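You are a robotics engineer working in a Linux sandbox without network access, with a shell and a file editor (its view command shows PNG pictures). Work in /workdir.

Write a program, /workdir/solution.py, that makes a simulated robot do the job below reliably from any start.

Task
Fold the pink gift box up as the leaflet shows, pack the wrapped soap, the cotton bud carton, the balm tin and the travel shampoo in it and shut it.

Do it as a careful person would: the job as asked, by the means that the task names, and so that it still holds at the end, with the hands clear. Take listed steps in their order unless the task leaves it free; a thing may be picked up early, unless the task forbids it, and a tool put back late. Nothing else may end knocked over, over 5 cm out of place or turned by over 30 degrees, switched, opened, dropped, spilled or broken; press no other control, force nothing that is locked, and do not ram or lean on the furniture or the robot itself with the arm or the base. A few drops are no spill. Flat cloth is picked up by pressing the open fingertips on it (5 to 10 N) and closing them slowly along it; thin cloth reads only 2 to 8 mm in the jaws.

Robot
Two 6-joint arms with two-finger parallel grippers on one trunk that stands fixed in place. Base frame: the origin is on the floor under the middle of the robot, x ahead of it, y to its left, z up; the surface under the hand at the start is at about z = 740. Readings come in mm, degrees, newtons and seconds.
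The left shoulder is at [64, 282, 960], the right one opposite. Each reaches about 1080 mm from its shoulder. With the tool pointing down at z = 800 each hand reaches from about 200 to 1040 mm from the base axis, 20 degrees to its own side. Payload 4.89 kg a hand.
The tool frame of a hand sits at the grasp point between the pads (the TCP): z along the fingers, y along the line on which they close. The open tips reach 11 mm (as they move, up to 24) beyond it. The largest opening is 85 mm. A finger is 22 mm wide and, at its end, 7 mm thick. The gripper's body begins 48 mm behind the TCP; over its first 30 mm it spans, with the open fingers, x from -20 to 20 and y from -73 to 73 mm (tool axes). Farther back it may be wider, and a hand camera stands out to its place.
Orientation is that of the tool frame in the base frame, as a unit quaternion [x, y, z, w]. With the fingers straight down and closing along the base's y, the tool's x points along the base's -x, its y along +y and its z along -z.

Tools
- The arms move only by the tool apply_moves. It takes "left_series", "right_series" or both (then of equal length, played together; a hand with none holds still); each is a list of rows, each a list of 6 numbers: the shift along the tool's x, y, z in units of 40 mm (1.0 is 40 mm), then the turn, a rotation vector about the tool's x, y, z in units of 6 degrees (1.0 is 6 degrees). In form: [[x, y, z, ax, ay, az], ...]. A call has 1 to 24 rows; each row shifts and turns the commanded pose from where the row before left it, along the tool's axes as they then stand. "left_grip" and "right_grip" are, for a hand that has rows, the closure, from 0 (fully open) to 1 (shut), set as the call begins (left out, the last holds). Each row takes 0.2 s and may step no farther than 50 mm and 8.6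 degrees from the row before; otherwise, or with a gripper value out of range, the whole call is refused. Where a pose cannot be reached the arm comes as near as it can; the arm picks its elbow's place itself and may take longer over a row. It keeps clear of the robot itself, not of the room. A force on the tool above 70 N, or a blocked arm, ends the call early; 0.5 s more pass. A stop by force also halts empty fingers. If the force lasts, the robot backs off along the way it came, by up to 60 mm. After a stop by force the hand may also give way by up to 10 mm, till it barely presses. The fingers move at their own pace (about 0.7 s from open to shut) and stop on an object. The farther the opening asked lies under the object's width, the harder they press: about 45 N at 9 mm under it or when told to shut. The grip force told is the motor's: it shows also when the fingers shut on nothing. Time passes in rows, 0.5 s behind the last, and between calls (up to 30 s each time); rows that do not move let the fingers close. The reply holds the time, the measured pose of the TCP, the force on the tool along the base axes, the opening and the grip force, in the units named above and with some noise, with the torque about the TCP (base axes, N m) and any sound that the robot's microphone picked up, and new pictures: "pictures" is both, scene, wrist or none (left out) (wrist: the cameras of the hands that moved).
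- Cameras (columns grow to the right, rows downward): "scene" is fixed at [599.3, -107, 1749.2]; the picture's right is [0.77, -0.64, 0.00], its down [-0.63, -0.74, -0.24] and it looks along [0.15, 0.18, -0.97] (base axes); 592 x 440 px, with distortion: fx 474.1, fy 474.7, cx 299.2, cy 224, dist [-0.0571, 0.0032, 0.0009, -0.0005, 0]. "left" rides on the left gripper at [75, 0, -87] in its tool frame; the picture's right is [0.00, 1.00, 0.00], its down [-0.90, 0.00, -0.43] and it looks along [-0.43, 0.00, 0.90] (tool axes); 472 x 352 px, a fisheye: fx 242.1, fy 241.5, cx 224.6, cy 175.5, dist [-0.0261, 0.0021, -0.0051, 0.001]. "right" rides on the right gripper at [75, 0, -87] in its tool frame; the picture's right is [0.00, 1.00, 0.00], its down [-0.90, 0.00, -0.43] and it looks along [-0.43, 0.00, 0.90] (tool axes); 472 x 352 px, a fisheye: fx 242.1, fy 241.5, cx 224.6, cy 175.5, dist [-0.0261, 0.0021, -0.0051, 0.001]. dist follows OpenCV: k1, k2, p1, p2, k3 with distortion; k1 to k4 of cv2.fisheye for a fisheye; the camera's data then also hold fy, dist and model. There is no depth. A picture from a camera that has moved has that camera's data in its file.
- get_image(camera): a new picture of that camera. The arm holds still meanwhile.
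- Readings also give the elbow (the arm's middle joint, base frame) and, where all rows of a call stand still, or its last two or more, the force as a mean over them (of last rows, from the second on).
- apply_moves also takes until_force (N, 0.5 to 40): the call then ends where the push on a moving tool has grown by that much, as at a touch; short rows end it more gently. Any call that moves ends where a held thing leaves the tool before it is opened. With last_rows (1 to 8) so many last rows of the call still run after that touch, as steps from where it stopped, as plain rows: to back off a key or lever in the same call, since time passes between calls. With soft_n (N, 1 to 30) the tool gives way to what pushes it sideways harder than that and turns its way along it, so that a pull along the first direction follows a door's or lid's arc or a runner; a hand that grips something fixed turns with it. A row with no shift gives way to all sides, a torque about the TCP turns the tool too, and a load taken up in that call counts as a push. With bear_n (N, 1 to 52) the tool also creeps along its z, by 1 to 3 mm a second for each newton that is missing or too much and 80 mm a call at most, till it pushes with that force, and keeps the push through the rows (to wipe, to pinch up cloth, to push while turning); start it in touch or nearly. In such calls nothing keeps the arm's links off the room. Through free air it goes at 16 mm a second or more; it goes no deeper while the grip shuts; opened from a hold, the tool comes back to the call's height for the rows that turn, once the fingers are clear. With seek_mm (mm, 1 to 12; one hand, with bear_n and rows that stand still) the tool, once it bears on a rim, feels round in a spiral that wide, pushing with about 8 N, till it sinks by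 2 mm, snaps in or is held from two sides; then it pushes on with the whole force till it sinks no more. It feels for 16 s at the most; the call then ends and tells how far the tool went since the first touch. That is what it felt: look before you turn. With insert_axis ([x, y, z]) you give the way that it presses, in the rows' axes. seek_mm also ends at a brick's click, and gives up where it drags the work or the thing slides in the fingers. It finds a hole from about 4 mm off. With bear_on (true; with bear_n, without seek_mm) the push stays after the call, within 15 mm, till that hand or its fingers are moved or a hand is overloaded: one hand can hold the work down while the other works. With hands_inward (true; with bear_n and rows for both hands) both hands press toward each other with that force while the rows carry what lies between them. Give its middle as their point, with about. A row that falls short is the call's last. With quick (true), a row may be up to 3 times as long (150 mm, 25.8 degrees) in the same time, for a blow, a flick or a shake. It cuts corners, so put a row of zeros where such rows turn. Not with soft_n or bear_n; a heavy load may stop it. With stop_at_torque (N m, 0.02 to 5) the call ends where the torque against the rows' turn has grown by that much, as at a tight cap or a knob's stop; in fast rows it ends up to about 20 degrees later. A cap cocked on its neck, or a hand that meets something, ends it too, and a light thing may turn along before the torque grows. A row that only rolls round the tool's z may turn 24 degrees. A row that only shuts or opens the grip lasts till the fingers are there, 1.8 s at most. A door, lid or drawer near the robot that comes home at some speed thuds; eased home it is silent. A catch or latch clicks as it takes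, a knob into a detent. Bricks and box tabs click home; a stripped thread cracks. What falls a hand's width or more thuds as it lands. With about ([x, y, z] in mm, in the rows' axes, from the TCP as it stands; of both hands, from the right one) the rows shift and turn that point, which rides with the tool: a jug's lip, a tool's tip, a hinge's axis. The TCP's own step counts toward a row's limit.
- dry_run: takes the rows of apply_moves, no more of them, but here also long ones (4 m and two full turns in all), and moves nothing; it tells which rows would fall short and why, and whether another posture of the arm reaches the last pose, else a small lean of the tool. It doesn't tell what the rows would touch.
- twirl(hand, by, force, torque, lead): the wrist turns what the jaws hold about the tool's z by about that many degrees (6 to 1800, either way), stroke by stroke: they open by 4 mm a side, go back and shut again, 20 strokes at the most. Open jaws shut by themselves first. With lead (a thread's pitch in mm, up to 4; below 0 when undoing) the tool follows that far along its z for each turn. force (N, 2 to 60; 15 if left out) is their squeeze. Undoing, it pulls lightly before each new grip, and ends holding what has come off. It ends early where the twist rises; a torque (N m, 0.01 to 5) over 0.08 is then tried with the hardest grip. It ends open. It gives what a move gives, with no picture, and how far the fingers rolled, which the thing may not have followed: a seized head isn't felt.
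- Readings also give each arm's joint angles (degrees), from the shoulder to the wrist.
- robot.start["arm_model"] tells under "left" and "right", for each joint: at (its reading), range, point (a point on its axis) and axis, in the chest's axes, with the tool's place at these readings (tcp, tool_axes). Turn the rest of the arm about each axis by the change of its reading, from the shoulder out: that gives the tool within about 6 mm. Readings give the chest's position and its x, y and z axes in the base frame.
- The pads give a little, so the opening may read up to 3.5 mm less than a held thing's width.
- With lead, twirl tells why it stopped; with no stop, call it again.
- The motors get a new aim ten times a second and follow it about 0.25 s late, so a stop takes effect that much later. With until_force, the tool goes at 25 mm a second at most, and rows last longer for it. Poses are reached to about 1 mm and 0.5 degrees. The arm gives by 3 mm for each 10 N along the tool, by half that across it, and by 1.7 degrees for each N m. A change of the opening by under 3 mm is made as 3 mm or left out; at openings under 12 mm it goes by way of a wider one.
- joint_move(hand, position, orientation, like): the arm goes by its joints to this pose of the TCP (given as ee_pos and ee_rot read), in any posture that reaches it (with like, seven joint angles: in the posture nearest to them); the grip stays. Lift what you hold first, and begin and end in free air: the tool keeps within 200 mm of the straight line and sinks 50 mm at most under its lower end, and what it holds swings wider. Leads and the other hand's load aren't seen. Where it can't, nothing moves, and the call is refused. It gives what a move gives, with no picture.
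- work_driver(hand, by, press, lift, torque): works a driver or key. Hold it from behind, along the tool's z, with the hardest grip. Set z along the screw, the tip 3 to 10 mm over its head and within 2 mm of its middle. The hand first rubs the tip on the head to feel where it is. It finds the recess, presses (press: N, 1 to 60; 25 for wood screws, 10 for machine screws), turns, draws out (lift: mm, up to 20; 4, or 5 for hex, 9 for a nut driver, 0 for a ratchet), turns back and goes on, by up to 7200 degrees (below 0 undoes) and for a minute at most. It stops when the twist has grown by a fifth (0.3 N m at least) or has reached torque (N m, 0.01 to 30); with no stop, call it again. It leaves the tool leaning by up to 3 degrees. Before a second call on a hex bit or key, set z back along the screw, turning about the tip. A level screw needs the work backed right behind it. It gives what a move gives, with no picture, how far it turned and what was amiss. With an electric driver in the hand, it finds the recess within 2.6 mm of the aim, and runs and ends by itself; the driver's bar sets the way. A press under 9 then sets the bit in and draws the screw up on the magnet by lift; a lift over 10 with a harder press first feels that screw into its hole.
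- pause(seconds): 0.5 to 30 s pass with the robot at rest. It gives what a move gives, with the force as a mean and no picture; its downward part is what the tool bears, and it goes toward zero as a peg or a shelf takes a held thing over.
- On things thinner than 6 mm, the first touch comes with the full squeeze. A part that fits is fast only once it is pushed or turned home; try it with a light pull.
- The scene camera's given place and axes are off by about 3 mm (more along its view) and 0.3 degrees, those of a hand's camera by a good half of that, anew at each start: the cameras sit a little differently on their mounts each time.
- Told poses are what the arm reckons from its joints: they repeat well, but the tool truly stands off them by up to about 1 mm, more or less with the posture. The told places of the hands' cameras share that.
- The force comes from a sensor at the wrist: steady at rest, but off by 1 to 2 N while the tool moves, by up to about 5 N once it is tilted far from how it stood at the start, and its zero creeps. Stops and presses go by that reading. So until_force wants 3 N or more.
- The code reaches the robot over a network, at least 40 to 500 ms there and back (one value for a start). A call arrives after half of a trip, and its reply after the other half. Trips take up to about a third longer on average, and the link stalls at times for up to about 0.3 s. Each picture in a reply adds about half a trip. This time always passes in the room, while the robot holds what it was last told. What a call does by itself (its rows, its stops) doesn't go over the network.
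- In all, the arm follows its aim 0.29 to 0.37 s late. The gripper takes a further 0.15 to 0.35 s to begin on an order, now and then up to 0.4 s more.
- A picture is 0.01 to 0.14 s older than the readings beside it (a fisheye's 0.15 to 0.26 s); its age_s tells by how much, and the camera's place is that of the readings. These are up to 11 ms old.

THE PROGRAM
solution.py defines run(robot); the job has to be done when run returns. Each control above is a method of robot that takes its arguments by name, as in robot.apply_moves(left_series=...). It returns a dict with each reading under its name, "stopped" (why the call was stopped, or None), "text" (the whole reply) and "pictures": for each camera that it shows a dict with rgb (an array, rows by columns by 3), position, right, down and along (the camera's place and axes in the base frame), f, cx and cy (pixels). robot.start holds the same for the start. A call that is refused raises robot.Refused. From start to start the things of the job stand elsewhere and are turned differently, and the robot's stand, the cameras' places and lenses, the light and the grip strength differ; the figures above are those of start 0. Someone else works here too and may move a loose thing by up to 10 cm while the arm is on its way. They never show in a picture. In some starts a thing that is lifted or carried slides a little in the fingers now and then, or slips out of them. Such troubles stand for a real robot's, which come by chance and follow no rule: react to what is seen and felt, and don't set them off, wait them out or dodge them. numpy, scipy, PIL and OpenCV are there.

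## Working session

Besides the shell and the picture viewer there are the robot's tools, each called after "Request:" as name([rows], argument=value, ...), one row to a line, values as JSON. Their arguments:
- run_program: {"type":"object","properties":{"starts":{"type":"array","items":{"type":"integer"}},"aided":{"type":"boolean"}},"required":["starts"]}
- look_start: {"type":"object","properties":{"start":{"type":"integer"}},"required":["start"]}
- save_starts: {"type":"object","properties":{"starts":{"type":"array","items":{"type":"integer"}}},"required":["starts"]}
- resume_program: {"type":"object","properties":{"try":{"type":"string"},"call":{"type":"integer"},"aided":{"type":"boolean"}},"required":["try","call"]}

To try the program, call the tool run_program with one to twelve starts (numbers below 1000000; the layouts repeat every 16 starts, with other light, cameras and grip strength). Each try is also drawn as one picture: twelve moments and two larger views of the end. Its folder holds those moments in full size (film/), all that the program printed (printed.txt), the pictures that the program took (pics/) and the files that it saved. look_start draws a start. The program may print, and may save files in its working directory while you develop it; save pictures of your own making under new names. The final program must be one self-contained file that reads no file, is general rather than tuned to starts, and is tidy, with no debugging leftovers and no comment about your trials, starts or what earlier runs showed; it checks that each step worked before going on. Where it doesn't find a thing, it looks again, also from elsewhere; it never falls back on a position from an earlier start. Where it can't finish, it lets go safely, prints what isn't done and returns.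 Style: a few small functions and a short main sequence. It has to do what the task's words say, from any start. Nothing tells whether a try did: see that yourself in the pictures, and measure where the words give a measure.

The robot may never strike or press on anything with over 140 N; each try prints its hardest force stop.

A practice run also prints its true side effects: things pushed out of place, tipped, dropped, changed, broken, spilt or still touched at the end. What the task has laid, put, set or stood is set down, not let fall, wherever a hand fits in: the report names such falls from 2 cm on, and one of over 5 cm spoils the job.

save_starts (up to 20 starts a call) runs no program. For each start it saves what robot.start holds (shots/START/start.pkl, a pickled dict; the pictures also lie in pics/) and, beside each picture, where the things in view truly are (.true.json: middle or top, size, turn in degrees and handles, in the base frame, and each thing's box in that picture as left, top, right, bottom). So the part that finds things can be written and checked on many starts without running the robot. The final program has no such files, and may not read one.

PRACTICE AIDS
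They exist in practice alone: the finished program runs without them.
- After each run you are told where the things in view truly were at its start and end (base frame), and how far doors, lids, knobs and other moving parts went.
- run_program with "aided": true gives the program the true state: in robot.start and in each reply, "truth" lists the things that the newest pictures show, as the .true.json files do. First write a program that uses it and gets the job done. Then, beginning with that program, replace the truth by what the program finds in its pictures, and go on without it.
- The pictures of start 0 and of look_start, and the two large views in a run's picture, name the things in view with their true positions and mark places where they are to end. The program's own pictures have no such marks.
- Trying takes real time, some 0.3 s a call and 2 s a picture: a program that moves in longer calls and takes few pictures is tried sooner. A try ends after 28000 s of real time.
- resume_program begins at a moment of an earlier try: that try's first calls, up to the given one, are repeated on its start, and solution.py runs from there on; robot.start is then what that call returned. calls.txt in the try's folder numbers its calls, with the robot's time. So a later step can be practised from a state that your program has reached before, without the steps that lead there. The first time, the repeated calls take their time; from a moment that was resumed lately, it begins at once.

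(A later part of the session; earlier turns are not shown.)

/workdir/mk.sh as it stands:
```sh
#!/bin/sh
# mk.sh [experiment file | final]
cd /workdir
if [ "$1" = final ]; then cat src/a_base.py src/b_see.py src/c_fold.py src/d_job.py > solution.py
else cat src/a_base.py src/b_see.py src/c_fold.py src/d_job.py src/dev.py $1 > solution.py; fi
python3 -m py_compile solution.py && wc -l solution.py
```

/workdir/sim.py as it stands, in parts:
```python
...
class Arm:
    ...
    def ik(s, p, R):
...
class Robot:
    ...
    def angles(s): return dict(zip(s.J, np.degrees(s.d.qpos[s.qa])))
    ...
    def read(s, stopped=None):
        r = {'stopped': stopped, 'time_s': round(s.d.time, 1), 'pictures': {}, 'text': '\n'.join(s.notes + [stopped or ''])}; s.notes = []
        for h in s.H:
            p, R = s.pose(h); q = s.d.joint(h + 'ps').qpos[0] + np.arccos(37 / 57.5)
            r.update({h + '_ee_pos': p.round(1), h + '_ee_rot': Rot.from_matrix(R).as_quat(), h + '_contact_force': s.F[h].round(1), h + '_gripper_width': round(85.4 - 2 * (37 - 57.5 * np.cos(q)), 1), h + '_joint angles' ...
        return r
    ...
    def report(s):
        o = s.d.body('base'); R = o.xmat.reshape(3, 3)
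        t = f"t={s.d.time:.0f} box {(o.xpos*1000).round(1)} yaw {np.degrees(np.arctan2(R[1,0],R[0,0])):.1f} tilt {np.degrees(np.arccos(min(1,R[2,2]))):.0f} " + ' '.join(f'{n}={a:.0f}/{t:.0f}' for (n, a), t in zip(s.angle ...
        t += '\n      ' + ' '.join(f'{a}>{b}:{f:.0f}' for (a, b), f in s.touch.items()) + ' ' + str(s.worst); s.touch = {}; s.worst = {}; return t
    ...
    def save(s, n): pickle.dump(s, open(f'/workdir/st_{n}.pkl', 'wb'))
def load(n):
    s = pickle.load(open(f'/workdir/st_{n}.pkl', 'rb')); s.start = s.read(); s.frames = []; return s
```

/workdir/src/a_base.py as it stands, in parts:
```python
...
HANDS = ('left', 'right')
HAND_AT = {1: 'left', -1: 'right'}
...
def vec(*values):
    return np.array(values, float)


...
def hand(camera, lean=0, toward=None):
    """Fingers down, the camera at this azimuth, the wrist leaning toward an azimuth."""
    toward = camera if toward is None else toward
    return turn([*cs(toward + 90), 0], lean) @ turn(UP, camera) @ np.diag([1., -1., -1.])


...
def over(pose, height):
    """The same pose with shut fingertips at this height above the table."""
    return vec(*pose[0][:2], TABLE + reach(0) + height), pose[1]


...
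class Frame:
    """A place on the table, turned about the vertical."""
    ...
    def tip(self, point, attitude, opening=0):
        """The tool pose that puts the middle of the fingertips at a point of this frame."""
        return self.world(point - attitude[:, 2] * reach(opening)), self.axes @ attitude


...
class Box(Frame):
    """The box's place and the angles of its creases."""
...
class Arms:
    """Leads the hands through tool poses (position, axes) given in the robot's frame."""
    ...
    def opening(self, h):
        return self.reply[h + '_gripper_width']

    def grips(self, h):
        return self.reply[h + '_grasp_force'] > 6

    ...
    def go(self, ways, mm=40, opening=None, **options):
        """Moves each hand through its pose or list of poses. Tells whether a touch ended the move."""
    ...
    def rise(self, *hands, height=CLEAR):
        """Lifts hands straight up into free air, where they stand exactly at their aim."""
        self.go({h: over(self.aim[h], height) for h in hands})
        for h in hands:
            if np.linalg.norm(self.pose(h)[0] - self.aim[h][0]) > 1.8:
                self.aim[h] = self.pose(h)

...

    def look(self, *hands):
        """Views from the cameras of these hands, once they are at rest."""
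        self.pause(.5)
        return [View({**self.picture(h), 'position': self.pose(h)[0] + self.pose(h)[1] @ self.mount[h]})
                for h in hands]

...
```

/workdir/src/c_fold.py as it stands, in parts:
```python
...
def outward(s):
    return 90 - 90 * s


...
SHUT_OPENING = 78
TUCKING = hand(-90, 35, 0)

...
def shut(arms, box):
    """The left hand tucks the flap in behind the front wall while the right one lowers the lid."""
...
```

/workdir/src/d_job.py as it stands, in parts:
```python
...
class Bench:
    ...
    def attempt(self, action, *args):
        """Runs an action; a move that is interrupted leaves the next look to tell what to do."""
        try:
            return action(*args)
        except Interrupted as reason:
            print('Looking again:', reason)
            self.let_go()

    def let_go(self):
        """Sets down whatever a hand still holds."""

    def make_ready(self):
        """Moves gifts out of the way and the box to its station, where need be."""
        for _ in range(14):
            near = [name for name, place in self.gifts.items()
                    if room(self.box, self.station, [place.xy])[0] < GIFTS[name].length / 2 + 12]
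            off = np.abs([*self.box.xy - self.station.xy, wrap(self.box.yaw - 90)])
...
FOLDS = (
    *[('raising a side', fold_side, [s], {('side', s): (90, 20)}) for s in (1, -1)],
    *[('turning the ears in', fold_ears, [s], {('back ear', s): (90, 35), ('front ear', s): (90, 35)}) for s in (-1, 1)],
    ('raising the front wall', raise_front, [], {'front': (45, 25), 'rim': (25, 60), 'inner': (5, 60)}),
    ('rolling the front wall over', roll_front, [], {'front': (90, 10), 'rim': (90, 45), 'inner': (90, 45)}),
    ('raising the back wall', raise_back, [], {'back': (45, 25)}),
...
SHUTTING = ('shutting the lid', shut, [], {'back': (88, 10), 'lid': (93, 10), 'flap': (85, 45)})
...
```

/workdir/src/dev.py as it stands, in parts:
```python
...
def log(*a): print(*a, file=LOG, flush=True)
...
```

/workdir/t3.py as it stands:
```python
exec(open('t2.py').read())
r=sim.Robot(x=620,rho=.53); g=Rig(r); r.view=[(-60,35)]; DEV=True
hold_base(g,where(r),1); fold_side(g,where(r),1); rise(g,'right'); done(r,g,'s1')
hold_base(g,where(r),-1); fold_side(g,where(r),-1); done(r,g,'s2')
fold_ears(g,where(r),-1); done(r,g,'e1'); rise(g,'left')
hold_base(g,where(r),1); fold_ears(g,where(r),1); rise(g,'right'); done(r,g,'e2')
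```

Request:
run_program(starts=[0,13,14], aided=true)

```text
start 0: the program ran to its end; ended at 79 s after 61 calls; force stops 0; side effects: none; picture: runs/020_start0/film.png
truly, at the start (base frame, mm): pink gift box middle [811.0, 54.0, 741.0], turned 76.0 degrees; wrapped soap middle [739.0, 249.0, 749.0], turned 151.0 degrees; pink gift box inside top [809.0, 54.0, 743.0], turned 76.0 degrees; cotton bud carton middle [756.0, 350.0, 749.0], turned -28.0 degrees; balm tin middle [833.0, -296.0, 749.0], turned -129.0 degrees; travel shampoo middle [882.0, -150.0, 749.0], turned -169.0 degrees; pink gift box right lid wing middle [659.0, 190.0, 741.0], turned to 0.0 degrees (shut 90.0, open 0.0); pink gift box right back ear middle [748.0, 177.0, 741.0], turned to 0.0 degrees (shut 90.0, open 0.0); pink gift box left back ear middle [697.0, -24.0, 741.0], turned to 0.0 degrees (shut 90.0, open 0.0); pink gift box right side middle [837.0, 155.0, 741.0], turned to 0.0 degrees (shut 90.0, open 0.0); pink gift box left side middle [785.0, -47.0, 741.0], turned to 0.0 degrees (shut 90.0, open 0.0); pink gift box lid middle [638.0, 98.0, 741.0], turned to 0.0 degrees (shut 90.0, open 0.0); pink gift box back wall middle [722.0, 77.0, 741.0], turned to -0.0 degrees (shut 90.0, open 0.0); pink gift box left lid wing middle [612.0, 8.0, 741.0], turned to 0.0 degrees (shut 90.0, open 0.0); pink gift box lid flap middle [559.0, 119.0, 741.0], turned to 0.0 degrees (shut 90.0, open 0.0); pink gift box left front ear middle [876.0, -70.0, 741.0], turned to -0.0 degrees (shut 90.0, open 0.0)
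truly, at the end (base frame, mm): pink gift box middle [657.0, 2.0, 742.0], turned 89.0 degrees; wrapped soap middle [739.0, 249.0, 749.0], turned 151.0 degrees; pink gift box inside top [655.0, 2.0, 743.0], turned 89.0 degrees; cotton bud carton middle [756.0, 350.0, 749.0], turned -28.0 degrees; balm tin middle [833.0, -296.0, 749.0], turned -129.0 degrees; travel shampoo middle [726.0, -242.0, 749.0], turned -169.0 degrees; pink gift box right back ear middle [568.0, 107.0, 742.0], turned to 0.2 degrees (shut 90.0, open 0.0); pink gift box left back ear middle [564.0, -101.0, 742.0], turned to 0.2 degrees (shut 90.0, open 0.0); pink gift box left side middle [655.0, -102.0, 741.0], turned to -0.0 degrees (shut 90.0, open 0.0); pink gift box right side middle [659.0, 106.0, 741.0], turned to -0.0 degrees (shut 90.0, open 0.0); pink gift box right lid wing middle [477.0, 99.0, 742.0], turned to 0.0 degrees (shut 90.0, open 0.0); pink gift box left lid wing middle [474.0, -89.0, 742.0], turned to 0.0 degrees (shut 90.0, open 0.0); pink gift box back wall middle [565.0, 3.0, 742.0], turned to 0.0 degrees (shut 90.0, open 0.0); pink gift box left front ear middle [750.0, -104.0, 742.0], turned to 0.1 degrees (shut 90.0, open 0.0); pink gift box right front ear middle [753.0, 104.0, 742.0], turned to 0.1 degrees (shut 90.0, open 0.0); pink gift box lid middle [479.0, 5.0, 742.0], turned to -0.0 degrees (shut 90.0, open 0.0)
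truly, parts that move: pink gift box right lid wing turns from 90 (shut) to 0 (open) degrees: 0 at the start, 0 to 0 on the way, 0 at the end; pink gift box right back ear turns from 90 (shut) to 0 (open) degrees: 0 at the start, 0 to 0.2 on the way, 0.2 at the end; pink gift box left back ear turns from 90 (shut) to 0 (open) degrees: 0 at the start, 0 to 0.2 on the way, 0.2 at the end; pink gift box right side turns from 90 (shut) to 0 (open) degrees: 0 at the start, 0 to 0 on the way, -0 at the end; pink gift box left side turns from 90 (shut) to 0 (open) degrees: 0 at the start, 0 to 0 on the way, -0 at the end; pink gift box lid turns from 90 (shut) to 0 (open) degrees: 0 at the start, 0 to 0 on the way, -0 at the end; pink gift box back wall turns from 90 (shut) to 0 (open) degrees: -0 at the start, -0 to -0 on the way, 0 at the end; pink gift box left lid wing turns from 90 (shut) to 0 (open) degrees: 0 at the start, 0 to 0 on the way, 0 at the end

start 13: the program ran to its end; ended at 111 s after 66 calls; force stops 0; side effects: none; picture: runs/020_start13/film.png
truly, at the start (base frame, mm): pink gift box middle [508.0, 58.0, 741.0], turned -136.0 degrees; wrapped soap middle [448.0, 377.0, 749.0], turned -8.0 degrees; pink gift box inside top [509.0, 57.0, 743.0], turned -136.0 degrees; cotton bud carton middle [654.0, 310.0, 749.0], turned -11.0 degrees; balm tin middle [693.0, -265.0, 749.0], turned -105.0 degrees; travel shampoo middle [641.0, -391.0, 749.0], turned 151.0 degrees; pink gift box right lid wing middle [566.0, -137.0, 741.0], turned to 0.0 degrees (shut 90.0, open 0.0); pink gift box right back ear middle [497.0, -79.0, 741.0], turned to 0.0 degrees (shut 90.0, open 0.0); pink gift box left front ear middle [517.0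, 198.0, 741.0], turned to -0.0 degrees (shut 90.0, open 0.0); pink gift box lid middle [632.0, -70.0, 741.0], turned to 0.0 degrees (shut 90.0, open 0.0); pink gift box back wall middle [572.0, -8.0, 741.0], turned to -0.0 degrees (shut 90.0, open 0.0); pink gift box lid flap middle [689.0, -129.0, 741.0], turned to 0.0 degrees (shut 90.0, open 0.0); pink gift box right side middle [433.0, -14.0, 741.0], turned to 0.0 degrees (shut 90.0, open 0.0); pink gift box left side middle [583.0, 131.0, 741.0], turned to 0.0 degrees (shut 90.0, open 0.0); pink gift box left lid wing middle [701.0, -7.0, 741.0], turned to 0.0 degrees (shut 90.0, open 0.0); pink gift box inner wall middle [408.0, 161.0, 741.0], turned to 0.0 degrees (shut 90.0, open 0.0)
truly, at the end (base frame, mm): pink gift box middle [500.0, 90.0, 742.0], turned 93.0 degrees; wrapped soap middle [448.0, 377.0, 749.0], turned -8.0 degrees; pink gift box inside top [499.0, 90.0, 743.0], turned 93.0 degrees; cotton bud carton middle [654.0, 310.0, 749.0], turned -11.0 degrees; balm tin middle [693.0, -265.0, 749.0], turned -105.0 degrees; travel shampoo middle [641.0, -391.0, 749.0], turned 151.0 degrees; pink gift box left back ear middle [415.0, -18.0, 742.0], turned to 0.1 degrees (shut 90.0, open 0.0); pink gift box right side middle [495.0, 194.0, 742.0], turned to 0.0 degrees (shut 90.0, open 0.0); pink gift box right back ear middle [404.0, 189.0, 742.0], turned to 0.3 degrees (shut 90.0, open 0.0); pink gift box left side middle [506.0, -14.0, 742.0], turned to 0.0 degrees (shut 90.0, open 0.0); pink gift box left lid wing middle [325.0, -13.0, 742.0], turned to 0.1 degrees (shut 90.0, open 0.0); pink gift box back wall middle [409.0, 85.0, 742.0], turned to -0.0 degrees (shut 90.0, open 0.0); pink gift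 box right front ear middle [589.0, 199.0, 742.0], turned to 0.1 degrees (shut 90.0, open 0.0); pink gift box right lid wing middle [315.0, 174.0, 742.0], turned to 0.0 degrees (shut 90.0, open 0.0); pink gift box left front ear middle [600.0, -8.0, 742.0], turned to 0.1 degrees (shut 90.0, open 0.0); pink gift box lid middle [322.0, 81.0, 742.0], turned to -0.0 degrees (shut 90.0, open 0.0)
truly, parts that move: pink gift box right lid wing turns from 90 (shut) to 0 (open) degrees: 0 at the start, 0 to 0 on the way, 0 at the end; pink gift box right back ear turns from 90 (shut) to 0 (open) degrees: 0 at the start, 0 to 0.3 on the way, 0.3 at the end; pink gift box left front ear turns from 90 (shut) to 0 (open) degrees: -0 at the start, -0 to 0.1 on the way, 0.1 at the end; pink gift box lid turns from 90 (shut) to 0 (open) degrees: 0 at the start, 0 to 0 on the way, -0 at the end; pink gift box back wall turns from 90 (shut) to 0 (open) degrees: -0 at the start, -0 to -0 on the way, -0 at the end; pink gift box lid flap turns from 90 (shut) to 0 (open) degrees: 0 at the start, 0 to 0.3 on the way, 0.3 at the end; pink gift box right side turns from 90 (shut) to 0 (open) degrees: 0 at the start, 0 to 0 on the way, 0 at the end; pink gift box left side turns from 90 (shut) to 0 (open) degrees: 0 at the start, 0 to 0 on the way, 0 at the end

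start 14: the program ran to its end; ended at 204 s after 116 calls; force stops 0; side effects: none; picture: runs/020_start14/film.png
truly, at the start (base frame, mm): pink gift box middle [749.0, 154.0, 741.0], turned 153.0 degrees; wrapped soap middle [565.0, 216.0, 749.0], turned -156.0 degrees; pink gift box inside top [748.0, 152.0, 743.0], turned 153.0 degrees; cotton bud carton middle [460.0, 249.0, 749.0], turned -153.0 degrees; balm tin middle [551.0, -136.0, 749.0], turned 139.0 degrees; travel shampoo middle [705.0, -236.0, 749.0], turned 80.0 degrees; pink gift box lid flap middle [631.0, -78.0, 741.0], turned to 0.0 degrees (shut 90.0, open 0.0); pink gift box right front ear middle [699.0, 285.0, 741.0], turned to -0.0 degrees (shut 90.0, open 0.0); pink gift box right side middle [656.0, 201.0, 741.0], turned to 0.0 degrees (shut 90.0, open 0.0); pink gift box lid middle [668.0, -5.0, 741.0], turned to 0.0 degrees (shut 90.0, open 0.0); pink gift box left lid wing middle [751.0, -50.0, 741.0], turned to 0.0 degrees (shut 90.0, open 0.0); pink gift box right lid wing middle [583.0, 35.0, 741.0], turned to 0.0 degrees (shut 90.0, open 0.0); pink gift box right back ear middle [615.0, 120.0, 741.0], turned to 0.0 degrees (shut 90.0, open 0.0); pink gift box back wall middle [708.0, 72.0, 741.0], turned to -0.0 degrees (shut 90.0, open 0.0); pink gift box front wall middle [791.0, 236.0, 741.0], turned to -0.0 degrees (shut 90.0, open 0.0); pink gift box wall top middle [802.0, 259.0, 741.0], turned to -0.0 degrees (shut 90.0, open 0.0)
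truly, at the end (base frame, mm): pink gift box middle [551.0, 60.0, 742.0], turned 93.0 degrees; wrapped soap middle [525.0, 340.0, 749.0], turned -156.0 degrees; pink gift box inside top [549.0, 60.0, 743.0], turned 93.0 degrees; cotton bud carton middle [424.0, 300.0, 749.0], turned -153.0 degrees; balm tin middle [605.0, -300.0, 749.0], turned 140.0 degrees; travel shampoo middle [705.0, -236.0, 749.0], turned 80.0 degrees; pink gift box left back ear middle [464.0, -48.0, 742.0], turned to 0.2 degrees (shut 90.0, open 0.0); pink gift box right side middle [546.0, 164.0, 742.0], turned to -0.0 degrees (shut 90.0, open 0.0); pink gift box right back ear middle [455.0, 160.0, 742.0], turned to 0.3 degrees (shut 90.0, open 0.0); pink gift box left side middle [555.0, -44.0, 742.0], turned to 0.0 degrees (shut 90.0, open 0.0); pink gift box left lid wing middle [374.0, -41.0, 742.0], turned to 0.1 degrees (shut 90.0, open 0.0); pink gift box back wall middle [459.0, 56.0, 742.0], turned to -0.0 degrees (shut 90.0, open 0.0); pink gift box right lid wing middle [366.0, 146.0, 742.0], turned to 0.1 degrees (shut 90.0, open 0.0); pink gift box right front ear middle [640.0, 168.0, 742.0], turned to 0.1 degrees (shut 90.0, open 0.0); pink gift box left front ear middle [649.0, -39.0, 742.0], turned to 0.1 degrees (shut 90.0, open 0.0); pink gift box lid middle [373.0, 52.0, 742.0], turned to -0.0 degrees (shut 90.0, open 0.0)
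truly, parts that move: pink gift box lid flap turns from 90 (shut) to 0 (open) degrees: 0 at the start, 0 to 0.1 on the way, 0.1 at the end; pink gift box right front ear turns from 90 (shut) to 0 (open) degrees: -0 at the start, -0 to 0.1 on the way, 0.1 at the end; pink gift box right side turns from 90 (shut) to 0 (open) degrees: 0 at the start, 0 to 0 on the way, -0 at the end; pink gift box lid turns from 90 (shut) to 0 (open) degrees: 0 at the start, 0 to 0 on the way, -0 at the end; pink gift box left lid wing turns from 90 (shut) to 0 (open) degrees: 0 at the start, 0 to 0.1 on the way, 0.1 at the end; pink gift box right lid wing turns from 90 (shut) to 0 (open) degrees: 0 at the start, 0 to 0.1 on the way, 0.1 at the end; pink gift box right back ear turns from 90 (shut) to 0 (open) degrees: 0 at the start, 0 to 0.3 on the way, 0.3 at the end; pink gift box back wall turns from 90 (shut) to 0 (open) degrees: -0 at the start, -0 to -0 on the way, -0 at the end
```

```bash
cd /workdir; cat > L.sh <<'E'
#!/bin/sh
n=${1:-$(ls runs | tail -1 | cut -c1-3)}
for d in runs/${n}*; do echo "== $d"; cat $d/log.txt | sed -E 's/\[ +/[/g; s/ +\]/]/g; s/  +/ /g; s/\. /. /g' | cut -c1-330; cat $d/printed.txt | tail -3 | cut -c1-200; done
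E
./L.sh
```

```text
== runs/020_start0
mount [0.2 0.4 -0.6] [0.2 1.3 -1.3] station [651.5 0.] [-1.8 -1.8 -0.1] [-1.1 -1.3 0.4] [-1. 0. 0.] [-2.1 1.3 0.3]
[14] t=10 survey off[159.4 53.8 -14.2] err[-0.1 -0.2 -0.2]
[14] > park travel shampoo
 [18] see travel base0 [-0.8 1. 0.3] (749.0, 1)
 [21] see travel base0 [-1.1 1.7 0.3] (749.0, 1)
[35] t=40 watch off[158.9 53.9 -14.5] err[-0.6 -0.1 -0.5]
[35] > drag
[48] t=60 watch off[25.7 11.4 -3.4] err[-0.8 0.4 -0.4]
[48] > drag
[61] t=78 watch off[3.7 2. -0.9] err[-1.8 -0. 0.1]
real 130s
== runs/020_start13
mount [-1.3 0.5 -1.2] [0.5 -0.9 2.9] station [499. 90.] [-0.6 -0.4 0.9] [-0.2 -1.2 -0.3] [-2. -2. 0.] [-2.5 -1.5 -0.7]
[14] t=12 survey off[6.5 -32. 133.9] err[-2.5 -0. -0.1]
[14] > drag
[27] t=39 watch off[-3.4 -35.7 65.2] err[-0.4 0.3 0.2]
[27] > drag
[40] t=63 watch off[15. -42.7 45.7] err[0. -0.7 -0.3]
[40] > drag
[53] t=88 watch off[6. -6.2 10.] err[-0. -1.2 -0.]
[53] > drag
[66] t=109 watch off[1.1 -0.7 2.9] err[0.1 -0.7 -0.1]
real 210s
== runs/020_start14
mount [-2.1 0.2 2.5] [0.7 0.4 1.] station [549.5 60.3] [-2.3 -0.4 -0.8] [-1.6 -1.8 -0.4] [-2. 1. -0.] [-0.5 -0.9 -1.3]
[14] t=13 survey off[197.5 89.6 63.] err[-2. -4.1 -0.]
[14] > park wrapped soap
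 [18] see wrappe base0 [-0.7 -0.4 -0.8] (749.0, 0)
 [21] see wrappe base0 [-0.2 -0.2 -0.4] (749.0, 0)
[35] t=50 watch off[199.6 93.3 63.3] err[0.1 -0.4 0.3]
[35] > park cotton bud carton
 [39] see cotton base0 [0.4 -0.3 -0.4] (749.0, 0)
 [42] see cotton base0 [0.6 -0.2 -0.4] (749.0, 0)
[56] t=87 watch off[200. 93.7 63.3] err[0.5 0. 0.3]
[56] > park balm tin
 [60] see balm t base0 [0.5 0.5 -0.] (749.0, 0)
 [63] see balm t base0 [0.5 0.5 -0.] (749.0, 0)
[77] t=125 watch off[199.7 93.4 63.2] err[0.2 -0.3 0.2]
[77] > drag
[90] t=153 watch off[53.4 -24.9 42.2] err[0.9 -1.6 0.2]
[90] > drag
[103] t=178 watch off[3.8 -11.3 10.] err[0.3 -1. 0.]
[103] > drag
[116] t=202 watch off[0.7 -0.3 2.3] err[-0.8 0. -0.7]
real 311s
```

```bash
cd /workdir; cat t2.py t6.py; sed -n 76,200p sim.py | cut -c1-200 | grep -n "def \|return" | head -50
```

```text
import sim, time, sys
exec(open('lib.py').read()); exec(open('fold.py').read())
log=print
def where(r):
    o=r.d.body('base'); R=o.xmat.reshape(3,3); return Box(*(o.xpos[:2]*1000), np.degrees(np.arctan2(R[1,0],R[0,0])))
def done(r,g,n): print('==',n,r.report()); r.cmds=g.cmd; r.save(n)
def back(n):
    r=sim.load(n); g=Rig(r); g.cmd=r.cmds; return r,g

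def truth(g,tag='',cams=()): print('      T',' '.join(f'{n}={a:.0f}' for n,a in g.robot.angles().items() if abs(a)>.5),'gap',g.robot.worst.pop('gap',0),g.robot.report().split(' R=')[0])
exec(open('t2.py').read())
r,g=back('l'); DEV=True
r.m.body('base').mass[:]+=float(sys.argv[1]); r.m.geom_friction[r.m.geom_priority==0,0]=float(sys.argv[2])
r.view=[(176,10,(0,40,90),340)]; r.film=[0,.7]
B=where(r); B.o=B.o+A(*map(float,sys.argv[3:5]),0); shut(g,B); r.film=None; done(r,g,'z'); r.snap()
r.sheet(n=15)
6:        return np.linalg.norm(e)
7:def gap(c1, c2):
10:    return (np.linalg.norm(P[:, None] - Q[None], axis=2) - r[:, None] - t[None]).min()
14:    def __init__(s, x=600, y=0, yaw=90, x0=400, items={}, rho=.46, stiff=1, mu=.45, bias=0, seed=0):
23:    def angles(s): return dict(zip(s.J, np.degrees(s.d.qpos[s.qa])))
24:    def step(s, dt, to=None):
54:    def local(s, n, p):
55:        b, o = s.d.body(n), s.d.body('base'); return o.xmat.reshape(3, 3).T @ (b.xmat.reshape(3, 3) @ p + (b.xpos - o.xpos) * 1000)
56:    def pose(s, h):
57:        b = s.d.body(h); return b.xpos * 1000 - s.bias[h], b.xmat.reshape(3, 3).copy()
58:    def read(s, stopped=None):
63:        return r
64:    def apply_moves(s, until_force=None, bear_n=None, bear_on=False, pictures=None, insert_axis=(0, 0, 1), **kw):
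89:                        s.step(.3); return s.read('the force on the tool changed')
96:        s.step(.3, {h: s.cmd[h] for h in rows}); return s.read()
97:    def pause(s, seconds): s.step(min(seconds, 1.5)); return s.read()
98:    def report(s):
101:        t += '\n      ' + ' '.join(f'{a}>{b}:{f:.0f}' for (a, b), f in s.touch.items()) + ' ' + str(s.worst); s.touch = {}; s.worst = {}; return t
102:    def snap(s, view=None):
105:    def render(s, az, el, centre=(0, 20, 60), span=420, size=300):
```

```bash
cd /workdir; sed -n 89,135p sim.py | cut -c1-240; cat > r1.py <<'E'
import sim, sys, time
exec(open('src/a_base.py').read()+open('src/b_see.py').read()+open('src/c_fold.py').read()+open('src/d_job.py').read())
MAP={'R':('side',1),'L':('side',-1),'Rbe':('back ear',1),'Lbe':('back ear',-1),'Rfe':('front ear',1),'Lfe':('front ear',-1),'Rw':('wing',1),'Lw':('wing',-1),'top':'rim'}
def where(r):
    o=r.d.body('base'); R=o.xmat.reshape(3,3); return Box(*(o.xpos[:2]*1000), np.degrees(np.arctan2(R[1,0],R[0,0])), {MAP.get(k,k):v for k,v in r.angles().items()})
def watch(r,arms):
    arms.rise(*HANDS,height=190); place=Frame(*where(r).xy,90)
    arms.go({HAND_AT[s]: place.tip(vec(130 * s, 50, 190), hand(outward(s), 20)) for s in (1, -1)}, opening=0)
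def step(r,arms,st):
    try: st[1](arms,where(r),*st[2])
    except Interrupted as e: print('INT',e)
    watch(r,arms); print(st[0], r.report(), flush=True)
if __name__=='__main__':
    x,y=map(float,sys.argv[1:3]); r=sim.Robot(x=x,y=y,x0=x-205,rho=.56); arms=Arms(r); watch(r,arms)
    for st in FOLDS: step(r,arms,st)
    r.aim=arms.aim; r.save('open'+sys.argv[1]); step(r,arms,SHUTTING)
E
(timeout 550 python3 r1.py 650 0 > o1.txt 2>&1 &) ; timeout 550 python3 r1.py 500 90 > o2.txt 2>&1; sleep 5; cut -c1-330 o1.txt; grep -o "^[a-z].\{25\}\|{.*" o2.txt
```

```text
    def __init__(s, x=600, y=0, yaw=90, x0=400, items={}, rho=.46, stiff=1, mu=.45, bias=0, seed=0):
        s.m = mujoco.MjModel.from_xml_string(build(x, y, yaw, x0, items, mu)); s.d = mujoco.MjData(s.m); s.m.dof_armature[:3] = .3; s.m.dof_armature[3:6] = 1e-3; mujoco.mj_setConst(s.m, s.d); s.rho = rho; s.stiff = stiff; s.x0 = x0
        s.J = [n for n in PANELS if n != 'base']; s.jid = np.array([s.m.joint(n).id for n in s.J]); s.qa = s.m.jnt_qposadr[s.jid]
        s.L = np.array([PANELS[n][4] for n in s.J]) / 131; s.top = np.zeros(len(s.J)); s.H = ('left', 'right')
        rng = np.random.default_rng(seed); s.bias = {h: rng.uniform(-1, 1, 3) * bias for h in s.H}
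        s.cmd = {h: (np.array(START[h + '_ee_pos']), Rot.from_quat(START[h + '_ee_rot']).as_matrix()) for h in s.H}
        s.aim = dict(s.cmd); s.grip = np.zeros(2); s.w = np.zeros(2); s.F = {h: np.zeros(3) for h in s.H}; s.arms = {h: Arm(h) for h in s.H}; s.bearing = set()
        for h in s.H: s.d.joint(h).qpos[:] = [*s.cmd[h][0] / 1000, *Rot.from_matrix(s.cmd[h][1]).as_quat(scalar_first=True)]
        s.notes = []; s.frames = []; s.film = None; s.touch = {}; s.worst = {}; mujoco.mj_forward(s.m, s.d); s.step(.1); s.start = s.read()
    def angles(s): return dict(zip(s.J, np.degrees(s.d.qpos[s.qa])))
    def step(s, dt, to=None):
        m, d = s.m, s.d; n = max(1, round(dt / .01)); fr = dict(s.aim); to = to or {}
        rv = {h: cv2.Rodrigues(fr[h][1].T @ to[h][1])[0] for h in to}; bid = [m.body(h).id for h in s.H]; va = [m.joint(h).dofadr[0] for h in s.H]
        for k in range(1, n + 1):
            s.top = np.maximum(s.top, np.degrees(d.qpos[s.qa])); t = np.maximum(s.top, 1)
            M = np.interp(t, [0, 12, 40, 80, 180], [0, .21, .21, .105, .11]) * s.L * s.stiff; rest = np.minimum(np.maximum(t - 12, 0), s.rho * t)
            q = np.degrees(d.qpos[s.qa]); k0 = M / np.radians(t - rest); s.rest = np.minimum(np.maximum(getattr(s, 'rest', rest), np.minimum(np.maximum(q - 12, 0), s.rho * q)), np.where([n == 'back' for n in s.J], q + 9, 999)); rest = s.res
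            m.jnt_stiffness[s.jid] = k0; m.qpos_spring[s.qa] = np.radians(rest)
            for nm in 'RL':
                for en in ('be', 'fe'): m.geom(nm + en).contype = m.geom(nm + en).conaffinity = int(d.joint(nm).qpos[0] < 1.85 or d.joint(nm + en).qpos[0] > .5)
            s.w += np.clip(s.grip - s.w, -.014, .014); w = 85.4 * (1 - s.w) - 9 * (s.w > .999)
            d.ctrl[:] = np.arccos((37 - (85.4 - w) / 2) / 57.5) - np.arccos(37 / 57.5)
            for h in to: s.aim[h] = (fr[h][0] + (to[h][0] - fr[h][0]) * k / n, fr[h][1] @ cv2.Rodrigues(rv[h] * k / n)[0])
            for h, b, v in zip(s.H, bid, va):
                R = d.xmat[b].reshape(3, 3); e = R.T @ (s.aim[h][0] + s.bias[h] - d.xpos[b] * 1000)
                f = R @ (e * [4, 4, 2.6]); vel = (to[h][0] - fr[h][0]) / (n * 10) if h in to else 0
                om = R @ rv[h].ravel() / (n * .01) if h in to else 0
                m.dof_damping[v:v + 3] = 220; m.dof_damping[v + 3:v + 6] = 2
                d.xfrc_applied[b, :3] = f + 220 * vel; d.xfrc_applied[b, 3:] = 34 * cv2.Rodrigues(s.aim[h][1] @ R.T)[0].ravel() + 2 * om
            mujoco.mj_step(m, d, 5)
            for h, b, v in zip(s.H, bid, va): s.F[h] = d.qfrc_constraint[v:v + 3].copy()
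            if not d.eq_active[-1] and np.linalg.norm(s.local('inner', (0, -163, 0)) - [0, -62.3, 3]) < 2.6:
                d.eq_active[-1] = 1; m.eq_data[-1, 3:6] = [0, -.0623, .0031]; s.notes.append('sound: click')
        f6 = np.zeros(6)
        for i, c in enumerate(d.contact):
            a, b = sorted((m.geom(c.geom1).name, m.geom(c.geom2).name), key=lambda n: '_' not in n)
            if '_' in a:
                mujoco.mj_contactForce(m, d, i, f6)
                if f6[0] > .15: s.touch[a[0] + a[a.index('_'):], b] = max(s.touch.get((a[0] + a[a.index('_'):], b), 0), f6[0])
        if s.film and d.time >= s.film[0]: s.film[0] = d.time + s.film[1]; s.snap()
    def local(s, n, p):
        b, o = s.d.body(n), s.d.body('base'); return o.xmat.reshape(3, 3).T @ (b.xmat.reshape(3, 3) @ p + (b.xpos - o.xpos) * 1000)
    def pose(s, h):
        b = s.d.body(h); return b.xpos * 1000 - s.bias[h], b.xmat.reshape(3, 3).copy()
    def read(s, stopped=None):
        r = {'stopped': stopped, 'time_s': round(s.d.time, 1), 'pictures': {}, 'text': '\n'.join(s.notes + [stopped or ''])}; s.notes = []
        for h in s.H:
raising a side t=28 box [649.9  -2.4 741.5] yaw 90.0 tilt 0 R=98/158
      r_pad>base:10 l_pad>table:2 l_pad>R:10 {'x': 133, 'z': 76, 'q6': 70, 'gap': 63}
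raising a side t=52 box [649.9   0.  741.5] yaw 90.0 tilt 0 R=94/158 L=98/158
      l_pad>base:11 r_pad>table:1 r_pad>L:8 {'x': 135, 'z': 76, 'q6': 70, 'gap': 63}
turning the ears in t=81 box [649.1   1.8 741.5] yaw 88.9 tilt 0 R=92/158 L=91/158 Lbe=103/167 Lfe=92/149
      l_pad>base:14 r_pad>Lbe:10 r_back>Lbe:3 r_back>Lfe:2 r_pad>Lfe:2 r_pad>L:35 {'x': 134, 'z': 76, 'q6': 70, 'gap': 33}
turning the ears in t=111 box [649.   -1.1 741.5] yaw 89.9 tilt 0 R=90/158 L=91/158 Rbe=104/169 Lbe=103/167 Rfe=94/152 Lfe=92/149
      r_pad>base:39 l_back>Rbe:34 l_pad>Rbe:5 l_back>Rfe:4 l_pad>Rfe:2 l_pad>R:1 {'x': 134, 'z': 76, 'q6': 70, 'gap': 33}
raising the front wall t=143 box [646.8  -1.8 741.6] yaw 90.1 tilt 0 R=90/158 L=91/158 Rbe=104/169 Lbe=103/167 Rfe=94/152 Lfe=92/149 front=55/90 top=1/10 inner=1/9
      r_pad>base:42 l_pad>table:3 l_pad>inner:7 {'x': 130, 'z': 73, 'q6': 70, 'gap': 47}
rolling the front wall over t=170 box [645.2  -2.5 741.5] yaw 90.3 tilt 0 R=91/158 L=91/158 Rbe=104/169 Lbe=103/167 Rfe=90/152 Lfe=90/149 front=89/91 top=96/100 inner=83/85
      r_pad>base:52 l_back>inner:3 l_pad>inner:13 l_pad>front:17 l_pad>top:16 {'x': 128, 'z': 69, 'q6': 70, 'gap': 26}
raising the back wall t=196 box [645.3  -1.9 741.6] yaw 89.9 tilt 0 R=91/158 L=91/158 Rbe=104/169 Lbe=103/167 Rfe=90/152 Lfe=90/149 front=89/91 top=96/100 inner=83/85 back=51/91 lid=0/10
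      l_pad>base:13 r_pad>flap:3 r_back>flap:3 r_back>lid:2 {'x': -44, 'z': 39, 'q6': 57, 'gap': 135}
folding the flap t=225 box [646.4  -3.3 741.5] yaw 90.1 tilt 0 R=91/158 L=91/158 Rbe=104/169 Lbe=103/167 Rfe=90/152 Lfe=90/149 front=89/91 top=96/100 inner=83/85 back=0/91 lid=0/10 flap=59/96
      l_pad>base:10 r_pad>lid:38 l_pad>flap:8 {'x': -82, 'z': 66, 'q6': 60, 'gap': 28}
folding a wing t=251 box [646.9  -5.4 741.6] yaw 90.1 tilt 0 R=91/158 L=91/158 Rbe=104/169 Lbe=103/167 Rfe=90/152 Lfe=90/149 front=89/91 top=96/100 inner=83/85 back=0/91 lid=0/10 Rw=97/157 flap=59/96
      r_pad>lid:39 l_pad>table:1 l_pad>Rw:10 {'x': 72, 'z': 67, 'q6': 60, 'gap': 62}
folding a wing t=276 box [647.5  -3.3 741.6] yaw 90.0 tilt 0 R=91/158 L=91/158 Rbe=104/169 Lbe=103/167 Rfe=90/152 Lfe=90/149 front=89/91 top=96/100 inner=83/85 back=1/91 lid=0/10 Rw=97/157 Lw=97/158 flap=59/96
      l_pad>lid:48 r_pad>table:2 r_pad>Lw:10 {'x': 68, 'z': 66, 'q6': 60, 'gap': 61}
raising the lid t=304 box [647.8  -2.7 741.6] yaw 89.7 tilt 0 R=91/158 L=91/158 Rbe=104/169 Lbe=103/167 Rfe=90/152 Lfe=90/149 front=89/91 top=96/100 inner=83/85 back=51/91 lid=0/10 Rw=97/157 Lw=97/158 flap=58/96
      l_pad>base:12 r_pad>lid:3 r_pad>Lw:5 r_back>lid:2 {'x': -31, 'z': 40, 'q6': 57, 'gap': 138}
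shutting the lid t=339 box [650.4  -3.1 741.6] yaw 89.1 tilt 0 R=91/158 L=91/158 Rbe=93/169 Lbe=93/167 Rfe=90/152 Lfe=90/149 front=89/91 top=96/100 inner=83/85 back=87/91 lid=92/92 Rw=97/157 Lw=97/158 flap=87/106
      l_pad>top:23 r_pad>flap:0 r_pad>lid:8 l_pad>flap:5 r_pad>back:2 l_coupler>lid:1 {'x': 3, 'z': 108, 'q6': 55, 'gap': 35}
raising a side t=28 box [4
{'x': -37, 'z': 76, 'q6': 70, 'gap': 63}
raising a side t=52 box [4
{'x': -37, 'z': 76, 'q6': 70, 'gap': 63}
turning the ears in t=81 b
{'x': -37, 'z': 76, 'q6': 70, 'gap': 33}
turning the ears in t=111 
{'x': -36, 'z': 76, 'q6': 70, 'gap': 33}
raising the front wall t=1
{'x': -39, 'z': 73, 'q6': 70, 'gap': 47}
rolling the front wall ove
{'x': -41, 'z': 73, 'q6': 70, 'gap': 26}
raising the back wall t=19
{'x': -87, 'z': 39, 'q6': 60, 'gap': 124}
folding the flap t=225 box
{'x': -352, 'z': 66, 'q6': 61, 'gap': 28}
folding a wing t=251 box [
{'x': -109, 'z': 66, 'q6': 61, 'gap': 62}
folding a wing t=276 box [
{'x': -83, 'z': 67, 'q6': 61, 'gap': 62}
raising the lid t=304 box 
{'x': -86, 'z': 40, 'q6': 60, 'gap': 128}
shutting the lid t=339 box
{'x': -35, 'z': 108, 'q6': 55, 'gap': 38, 'SHORT left': array([   2.,   17.,    0.,  106.,  124.,   55., -175.])}
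```

```bash
cd /workdir; cat > r2.py <<'E'
from r1 import *
np.set_printoptions(precision=0, suppress=True, linewidth=200)
for x,y in ((495,90),(495,60),(495,30),(550,60),(550,30),(600,15),(650,0),(670,0)):
  out=f'{x},{y}'
  for yaw in (87,93):
    b=Box(x,y,yaw); a=sim.Arm('left'); a.rng[6]=[-300,300]
    for az in (60,30,0,-30,-60): a.ik(*b.tip(vec(100,0,150),hand(az,20,0)))
    for p in (vec(64,-66,52),vec(85,-110,125),vec(28,-63,58),vec(28,-111,115)):
        a.ik(*b.tip(p,TUCKING)); out+=f' {a.q[6]:.0f}'
    out+=' |'
  print(out,a.q)
E
python3 r2.py; grep -n "s.worst" sim.py | cut -c1-330; sed -i 's/DEV=True/DEV=False/; s/rho=.53/rho=.56/' t3.py; timeout 300 python3 t3.py | grep -A1 "== e" | grep ">" | cut -c1-200
```

```text
495,90 -186 -188 -181 -181 | -180 -183 -175 -175 | [   1.   23.    0.  113.  139.   55. -175.]
495,60 -182 -184 -177 -177 | -175 -179 -170 -171 | [   4.   25.    0.  112.  141.   55. -171.]
495,30 -178 -181 -173 -174 | -171 -175 -166 -167 | [   7.   26.    0.  110.  143.   56. -167.]
550,60 -182 -184 -178 -178 | -175 -178 -171 -172 | [   4.   30.    0.  102.  137.   55. -172.]
550,30 -178 -181 -174 -175 | -172 -175 -167 -168 | [   7.   31.    0.  101.  139.   56. -168.]
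600,15 -177 -180 -173 -174 | -170 -173 -166 -167 | [   7.   37.    0.   91.  135.   56. -167.]
650,0 -176 -178 -172 -173 | -169 -172 -166 -167 | [   8.   43.    0.   80.  131.   56. -167.]
670,0 -176 -178 -173 -173 | -169 -172 -166 -167 | [   8.   45.    0.   76.  128.   56. -167.]
97:        s.notes = []; s.frames = []; s.film = None; s.touch = {}; s.worst = {}; mujoco.mj_forward(s.m, s.d); s.step(.1); s.start = s.read()
151:                if s.arms[h].ik(*to.get(h, s.cmd[h])) > 2: s.worst['SHORT ' + h] = s.arms[h].q.round()
154:                        s.worst['x'] = min(s.worst.get('x', 999), round(p[0] - r))
155:                        s.worst['z'] = min(s.worst.get('z', 999), round(p[2] - r - 740))
156:                s.worst['q6'] = min(s.worst.get('q6', 999), round(min(abs(s.arms[h].q[5]), 180 - abs(s.arms[h].q[5]))))
157:            s.worst['gap'] = min(s.worst.get('gap', 999), round(gap(s.arms['left'].caps, s.arms['right'].caps)))
176:        t += '\n      ' + ' '.join(f'{a}>{b}:{f:.0f}' for (a, b), f in s.touch.items()) + ' ' + str(s.worst); s.touch = {}; s.worst = {}; return t
      l_link>R:14 {'x': 175, 'z': 85, 'q6': 71, 'gap': 27}
      r_pad>base:67 l_pad>Rbe:835 l_back>Rbe:840 l_pad>R:176 l_foll>R:47 r_pad>L:87 r_pad>table:12 {'x': 172, 'z': 76, 'q6': 71, 'gap': 33}
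```

```bash
cd /workdir; sed -i 's/^TUCKING = hand(-90, 35, 0)/TUCKING = hand(90, 35, 0)/' src/c_fold.py; cat > r3.py <<'E'
from r1 import *
n,mass,mu,dx,dy=sys.argv[1],*map(float,sys.argv[2:6])
r=sim.load('open'+n); arms=Arms(r); arms.aim=dict(r.cmd); arms.reply=r.read(); r.aim=dict(r.cmd)
r.m.body('base').mass[:]+=mass; r.m.geom_friction[r.m.geom_priority==0,0]=mu
b=where(r); shut(arms,Box(*b.xy+(dx,dy),b.yaw,b.angles)); watch(r,arms); print(sys.argv[1:], r.report().split('inner')[-1])
E
sed -i 's/r.aim=arms.aim; r.save/r.save/' r1.py; sed -n 150,156p sim.py | cut -c1-200; (python3 r3.py 650 .1 .45 0 0; python3 r3.py 650 .1 .45 3 0) & (python3 r3.py 500 .1 .45 0 0;  python3 r3.py 500 .1 .45 -3 0); wait
```

```text
            for h in s.H:
                if s.arms[h].ik(*to.get(h, s.cmd[h])) > 2: s.worst['SHORT ' + h] = s.arms[h].q.round()
                for a, b, r in s.arms[h].caps[1:5]:
                    for p in (a, b):
                        s.worst['x'] = min(s.worst.get('x', 999), round(p[0] - r))
                        s.worst['z'] = min(s.worst.get('z', 999), round(p[2] - r - 740))
                s.worst['q6'] = min(s.worst.get('q6', 999), round(min(abs(s.arms[h].q[5]), 180 - abs(s.arms[h].q[5]))))
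['650', '.1', '.45', '0', '0'] =83/85 back=87/91 lid=92/92 Rw=97/157 Lw=97/158 flap=87/105
      l_pad>top:23 r_pad>lid:6 l_pad>flap:5 r_pad>back:1 l_coupler>lid:1 {'x': 3, 'z': 108, 'q6': 55, 'gap': 14}
['500', '.1', '.45', '0', '0'] =83/85 back=88/91 lid=91/91 Rw=97/158 Lw=97/157 flap=87/105
      l_pad>top:24 r_pad>flap:0 r_pad>lid:6 l_pad>flap:5 r_pad>back:1 l_coupler>lid:1 {'x': -35, 'z': 108, 'q6': 55, 'gap': 14}
['650', '.1', '.45', '3', '0'] =83/85 back=88/91 lid=92/92 Rw=97/157 Lw=97/158 flap=87/106
      l_pad>top:24 r_link>flap:0 r_pad>lid:6 r_pad>back:4 l_pad>flap:5 l_coupler>lid:2 {'x': 6, 'z': 108, 'q6': 55, 'gap': 14}
['500', '.1', '.45', '-3', '0'] =83/85 back=87/91 lid=92/92 Rw=97/158 Lw=97/157 flap=87/105
      l_pad>top:24 r_pad>lid:6 l_pad>flap:5 r_pad>back:1 {'x': -38, 'z': 108, 'q6': 55, 'gap': 14}
```

```bash
cd /workdir; python3 - <<'E'
s=open('src/a_base.py').read()
s=s.replace('''    def look(self, *hands):''','''    def let_go(self):
        """Sets down whatever a hand still holds."""
        for h in HANDS:
            if self.grips(h) and self.opening(h) > 25:
                self.go({h: over(self.aim[h], 0)}, mm=5, until_force=4)
                self.go({h: self.aim[h]}, opening=min(85, self.opening(h) + 8))

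    def look(self, *hands):''')
open('src/a_base.py','w').write(s)
s=open('src/d_job.py').read()
s=s.replace('''            self.let_go()

    def let_go(self):
        """Sets down whatever a hand still holds."""
''','''            self.arms.let_go()
''')
open('src/d_job.py','w').write(s)
s=open('src/dev.py').read()
s=s.replace('self.let_go()','self.arms.let_go()')
s=s.replace("            return r\n        return call","""            F = max(np.linalg.norm(r.get(h + '_contact_force', 0)) for h in HANDS)
            if F > 48: log(f'   [{N[0]}] force {F:.0f}', [f.name for f in traceback.extract_stack()[-5:-1]])
            return r
        return call""")
open('src/dev.py','w').write(s)
E
./mk.sh
```

```text
1048 solution.py
```

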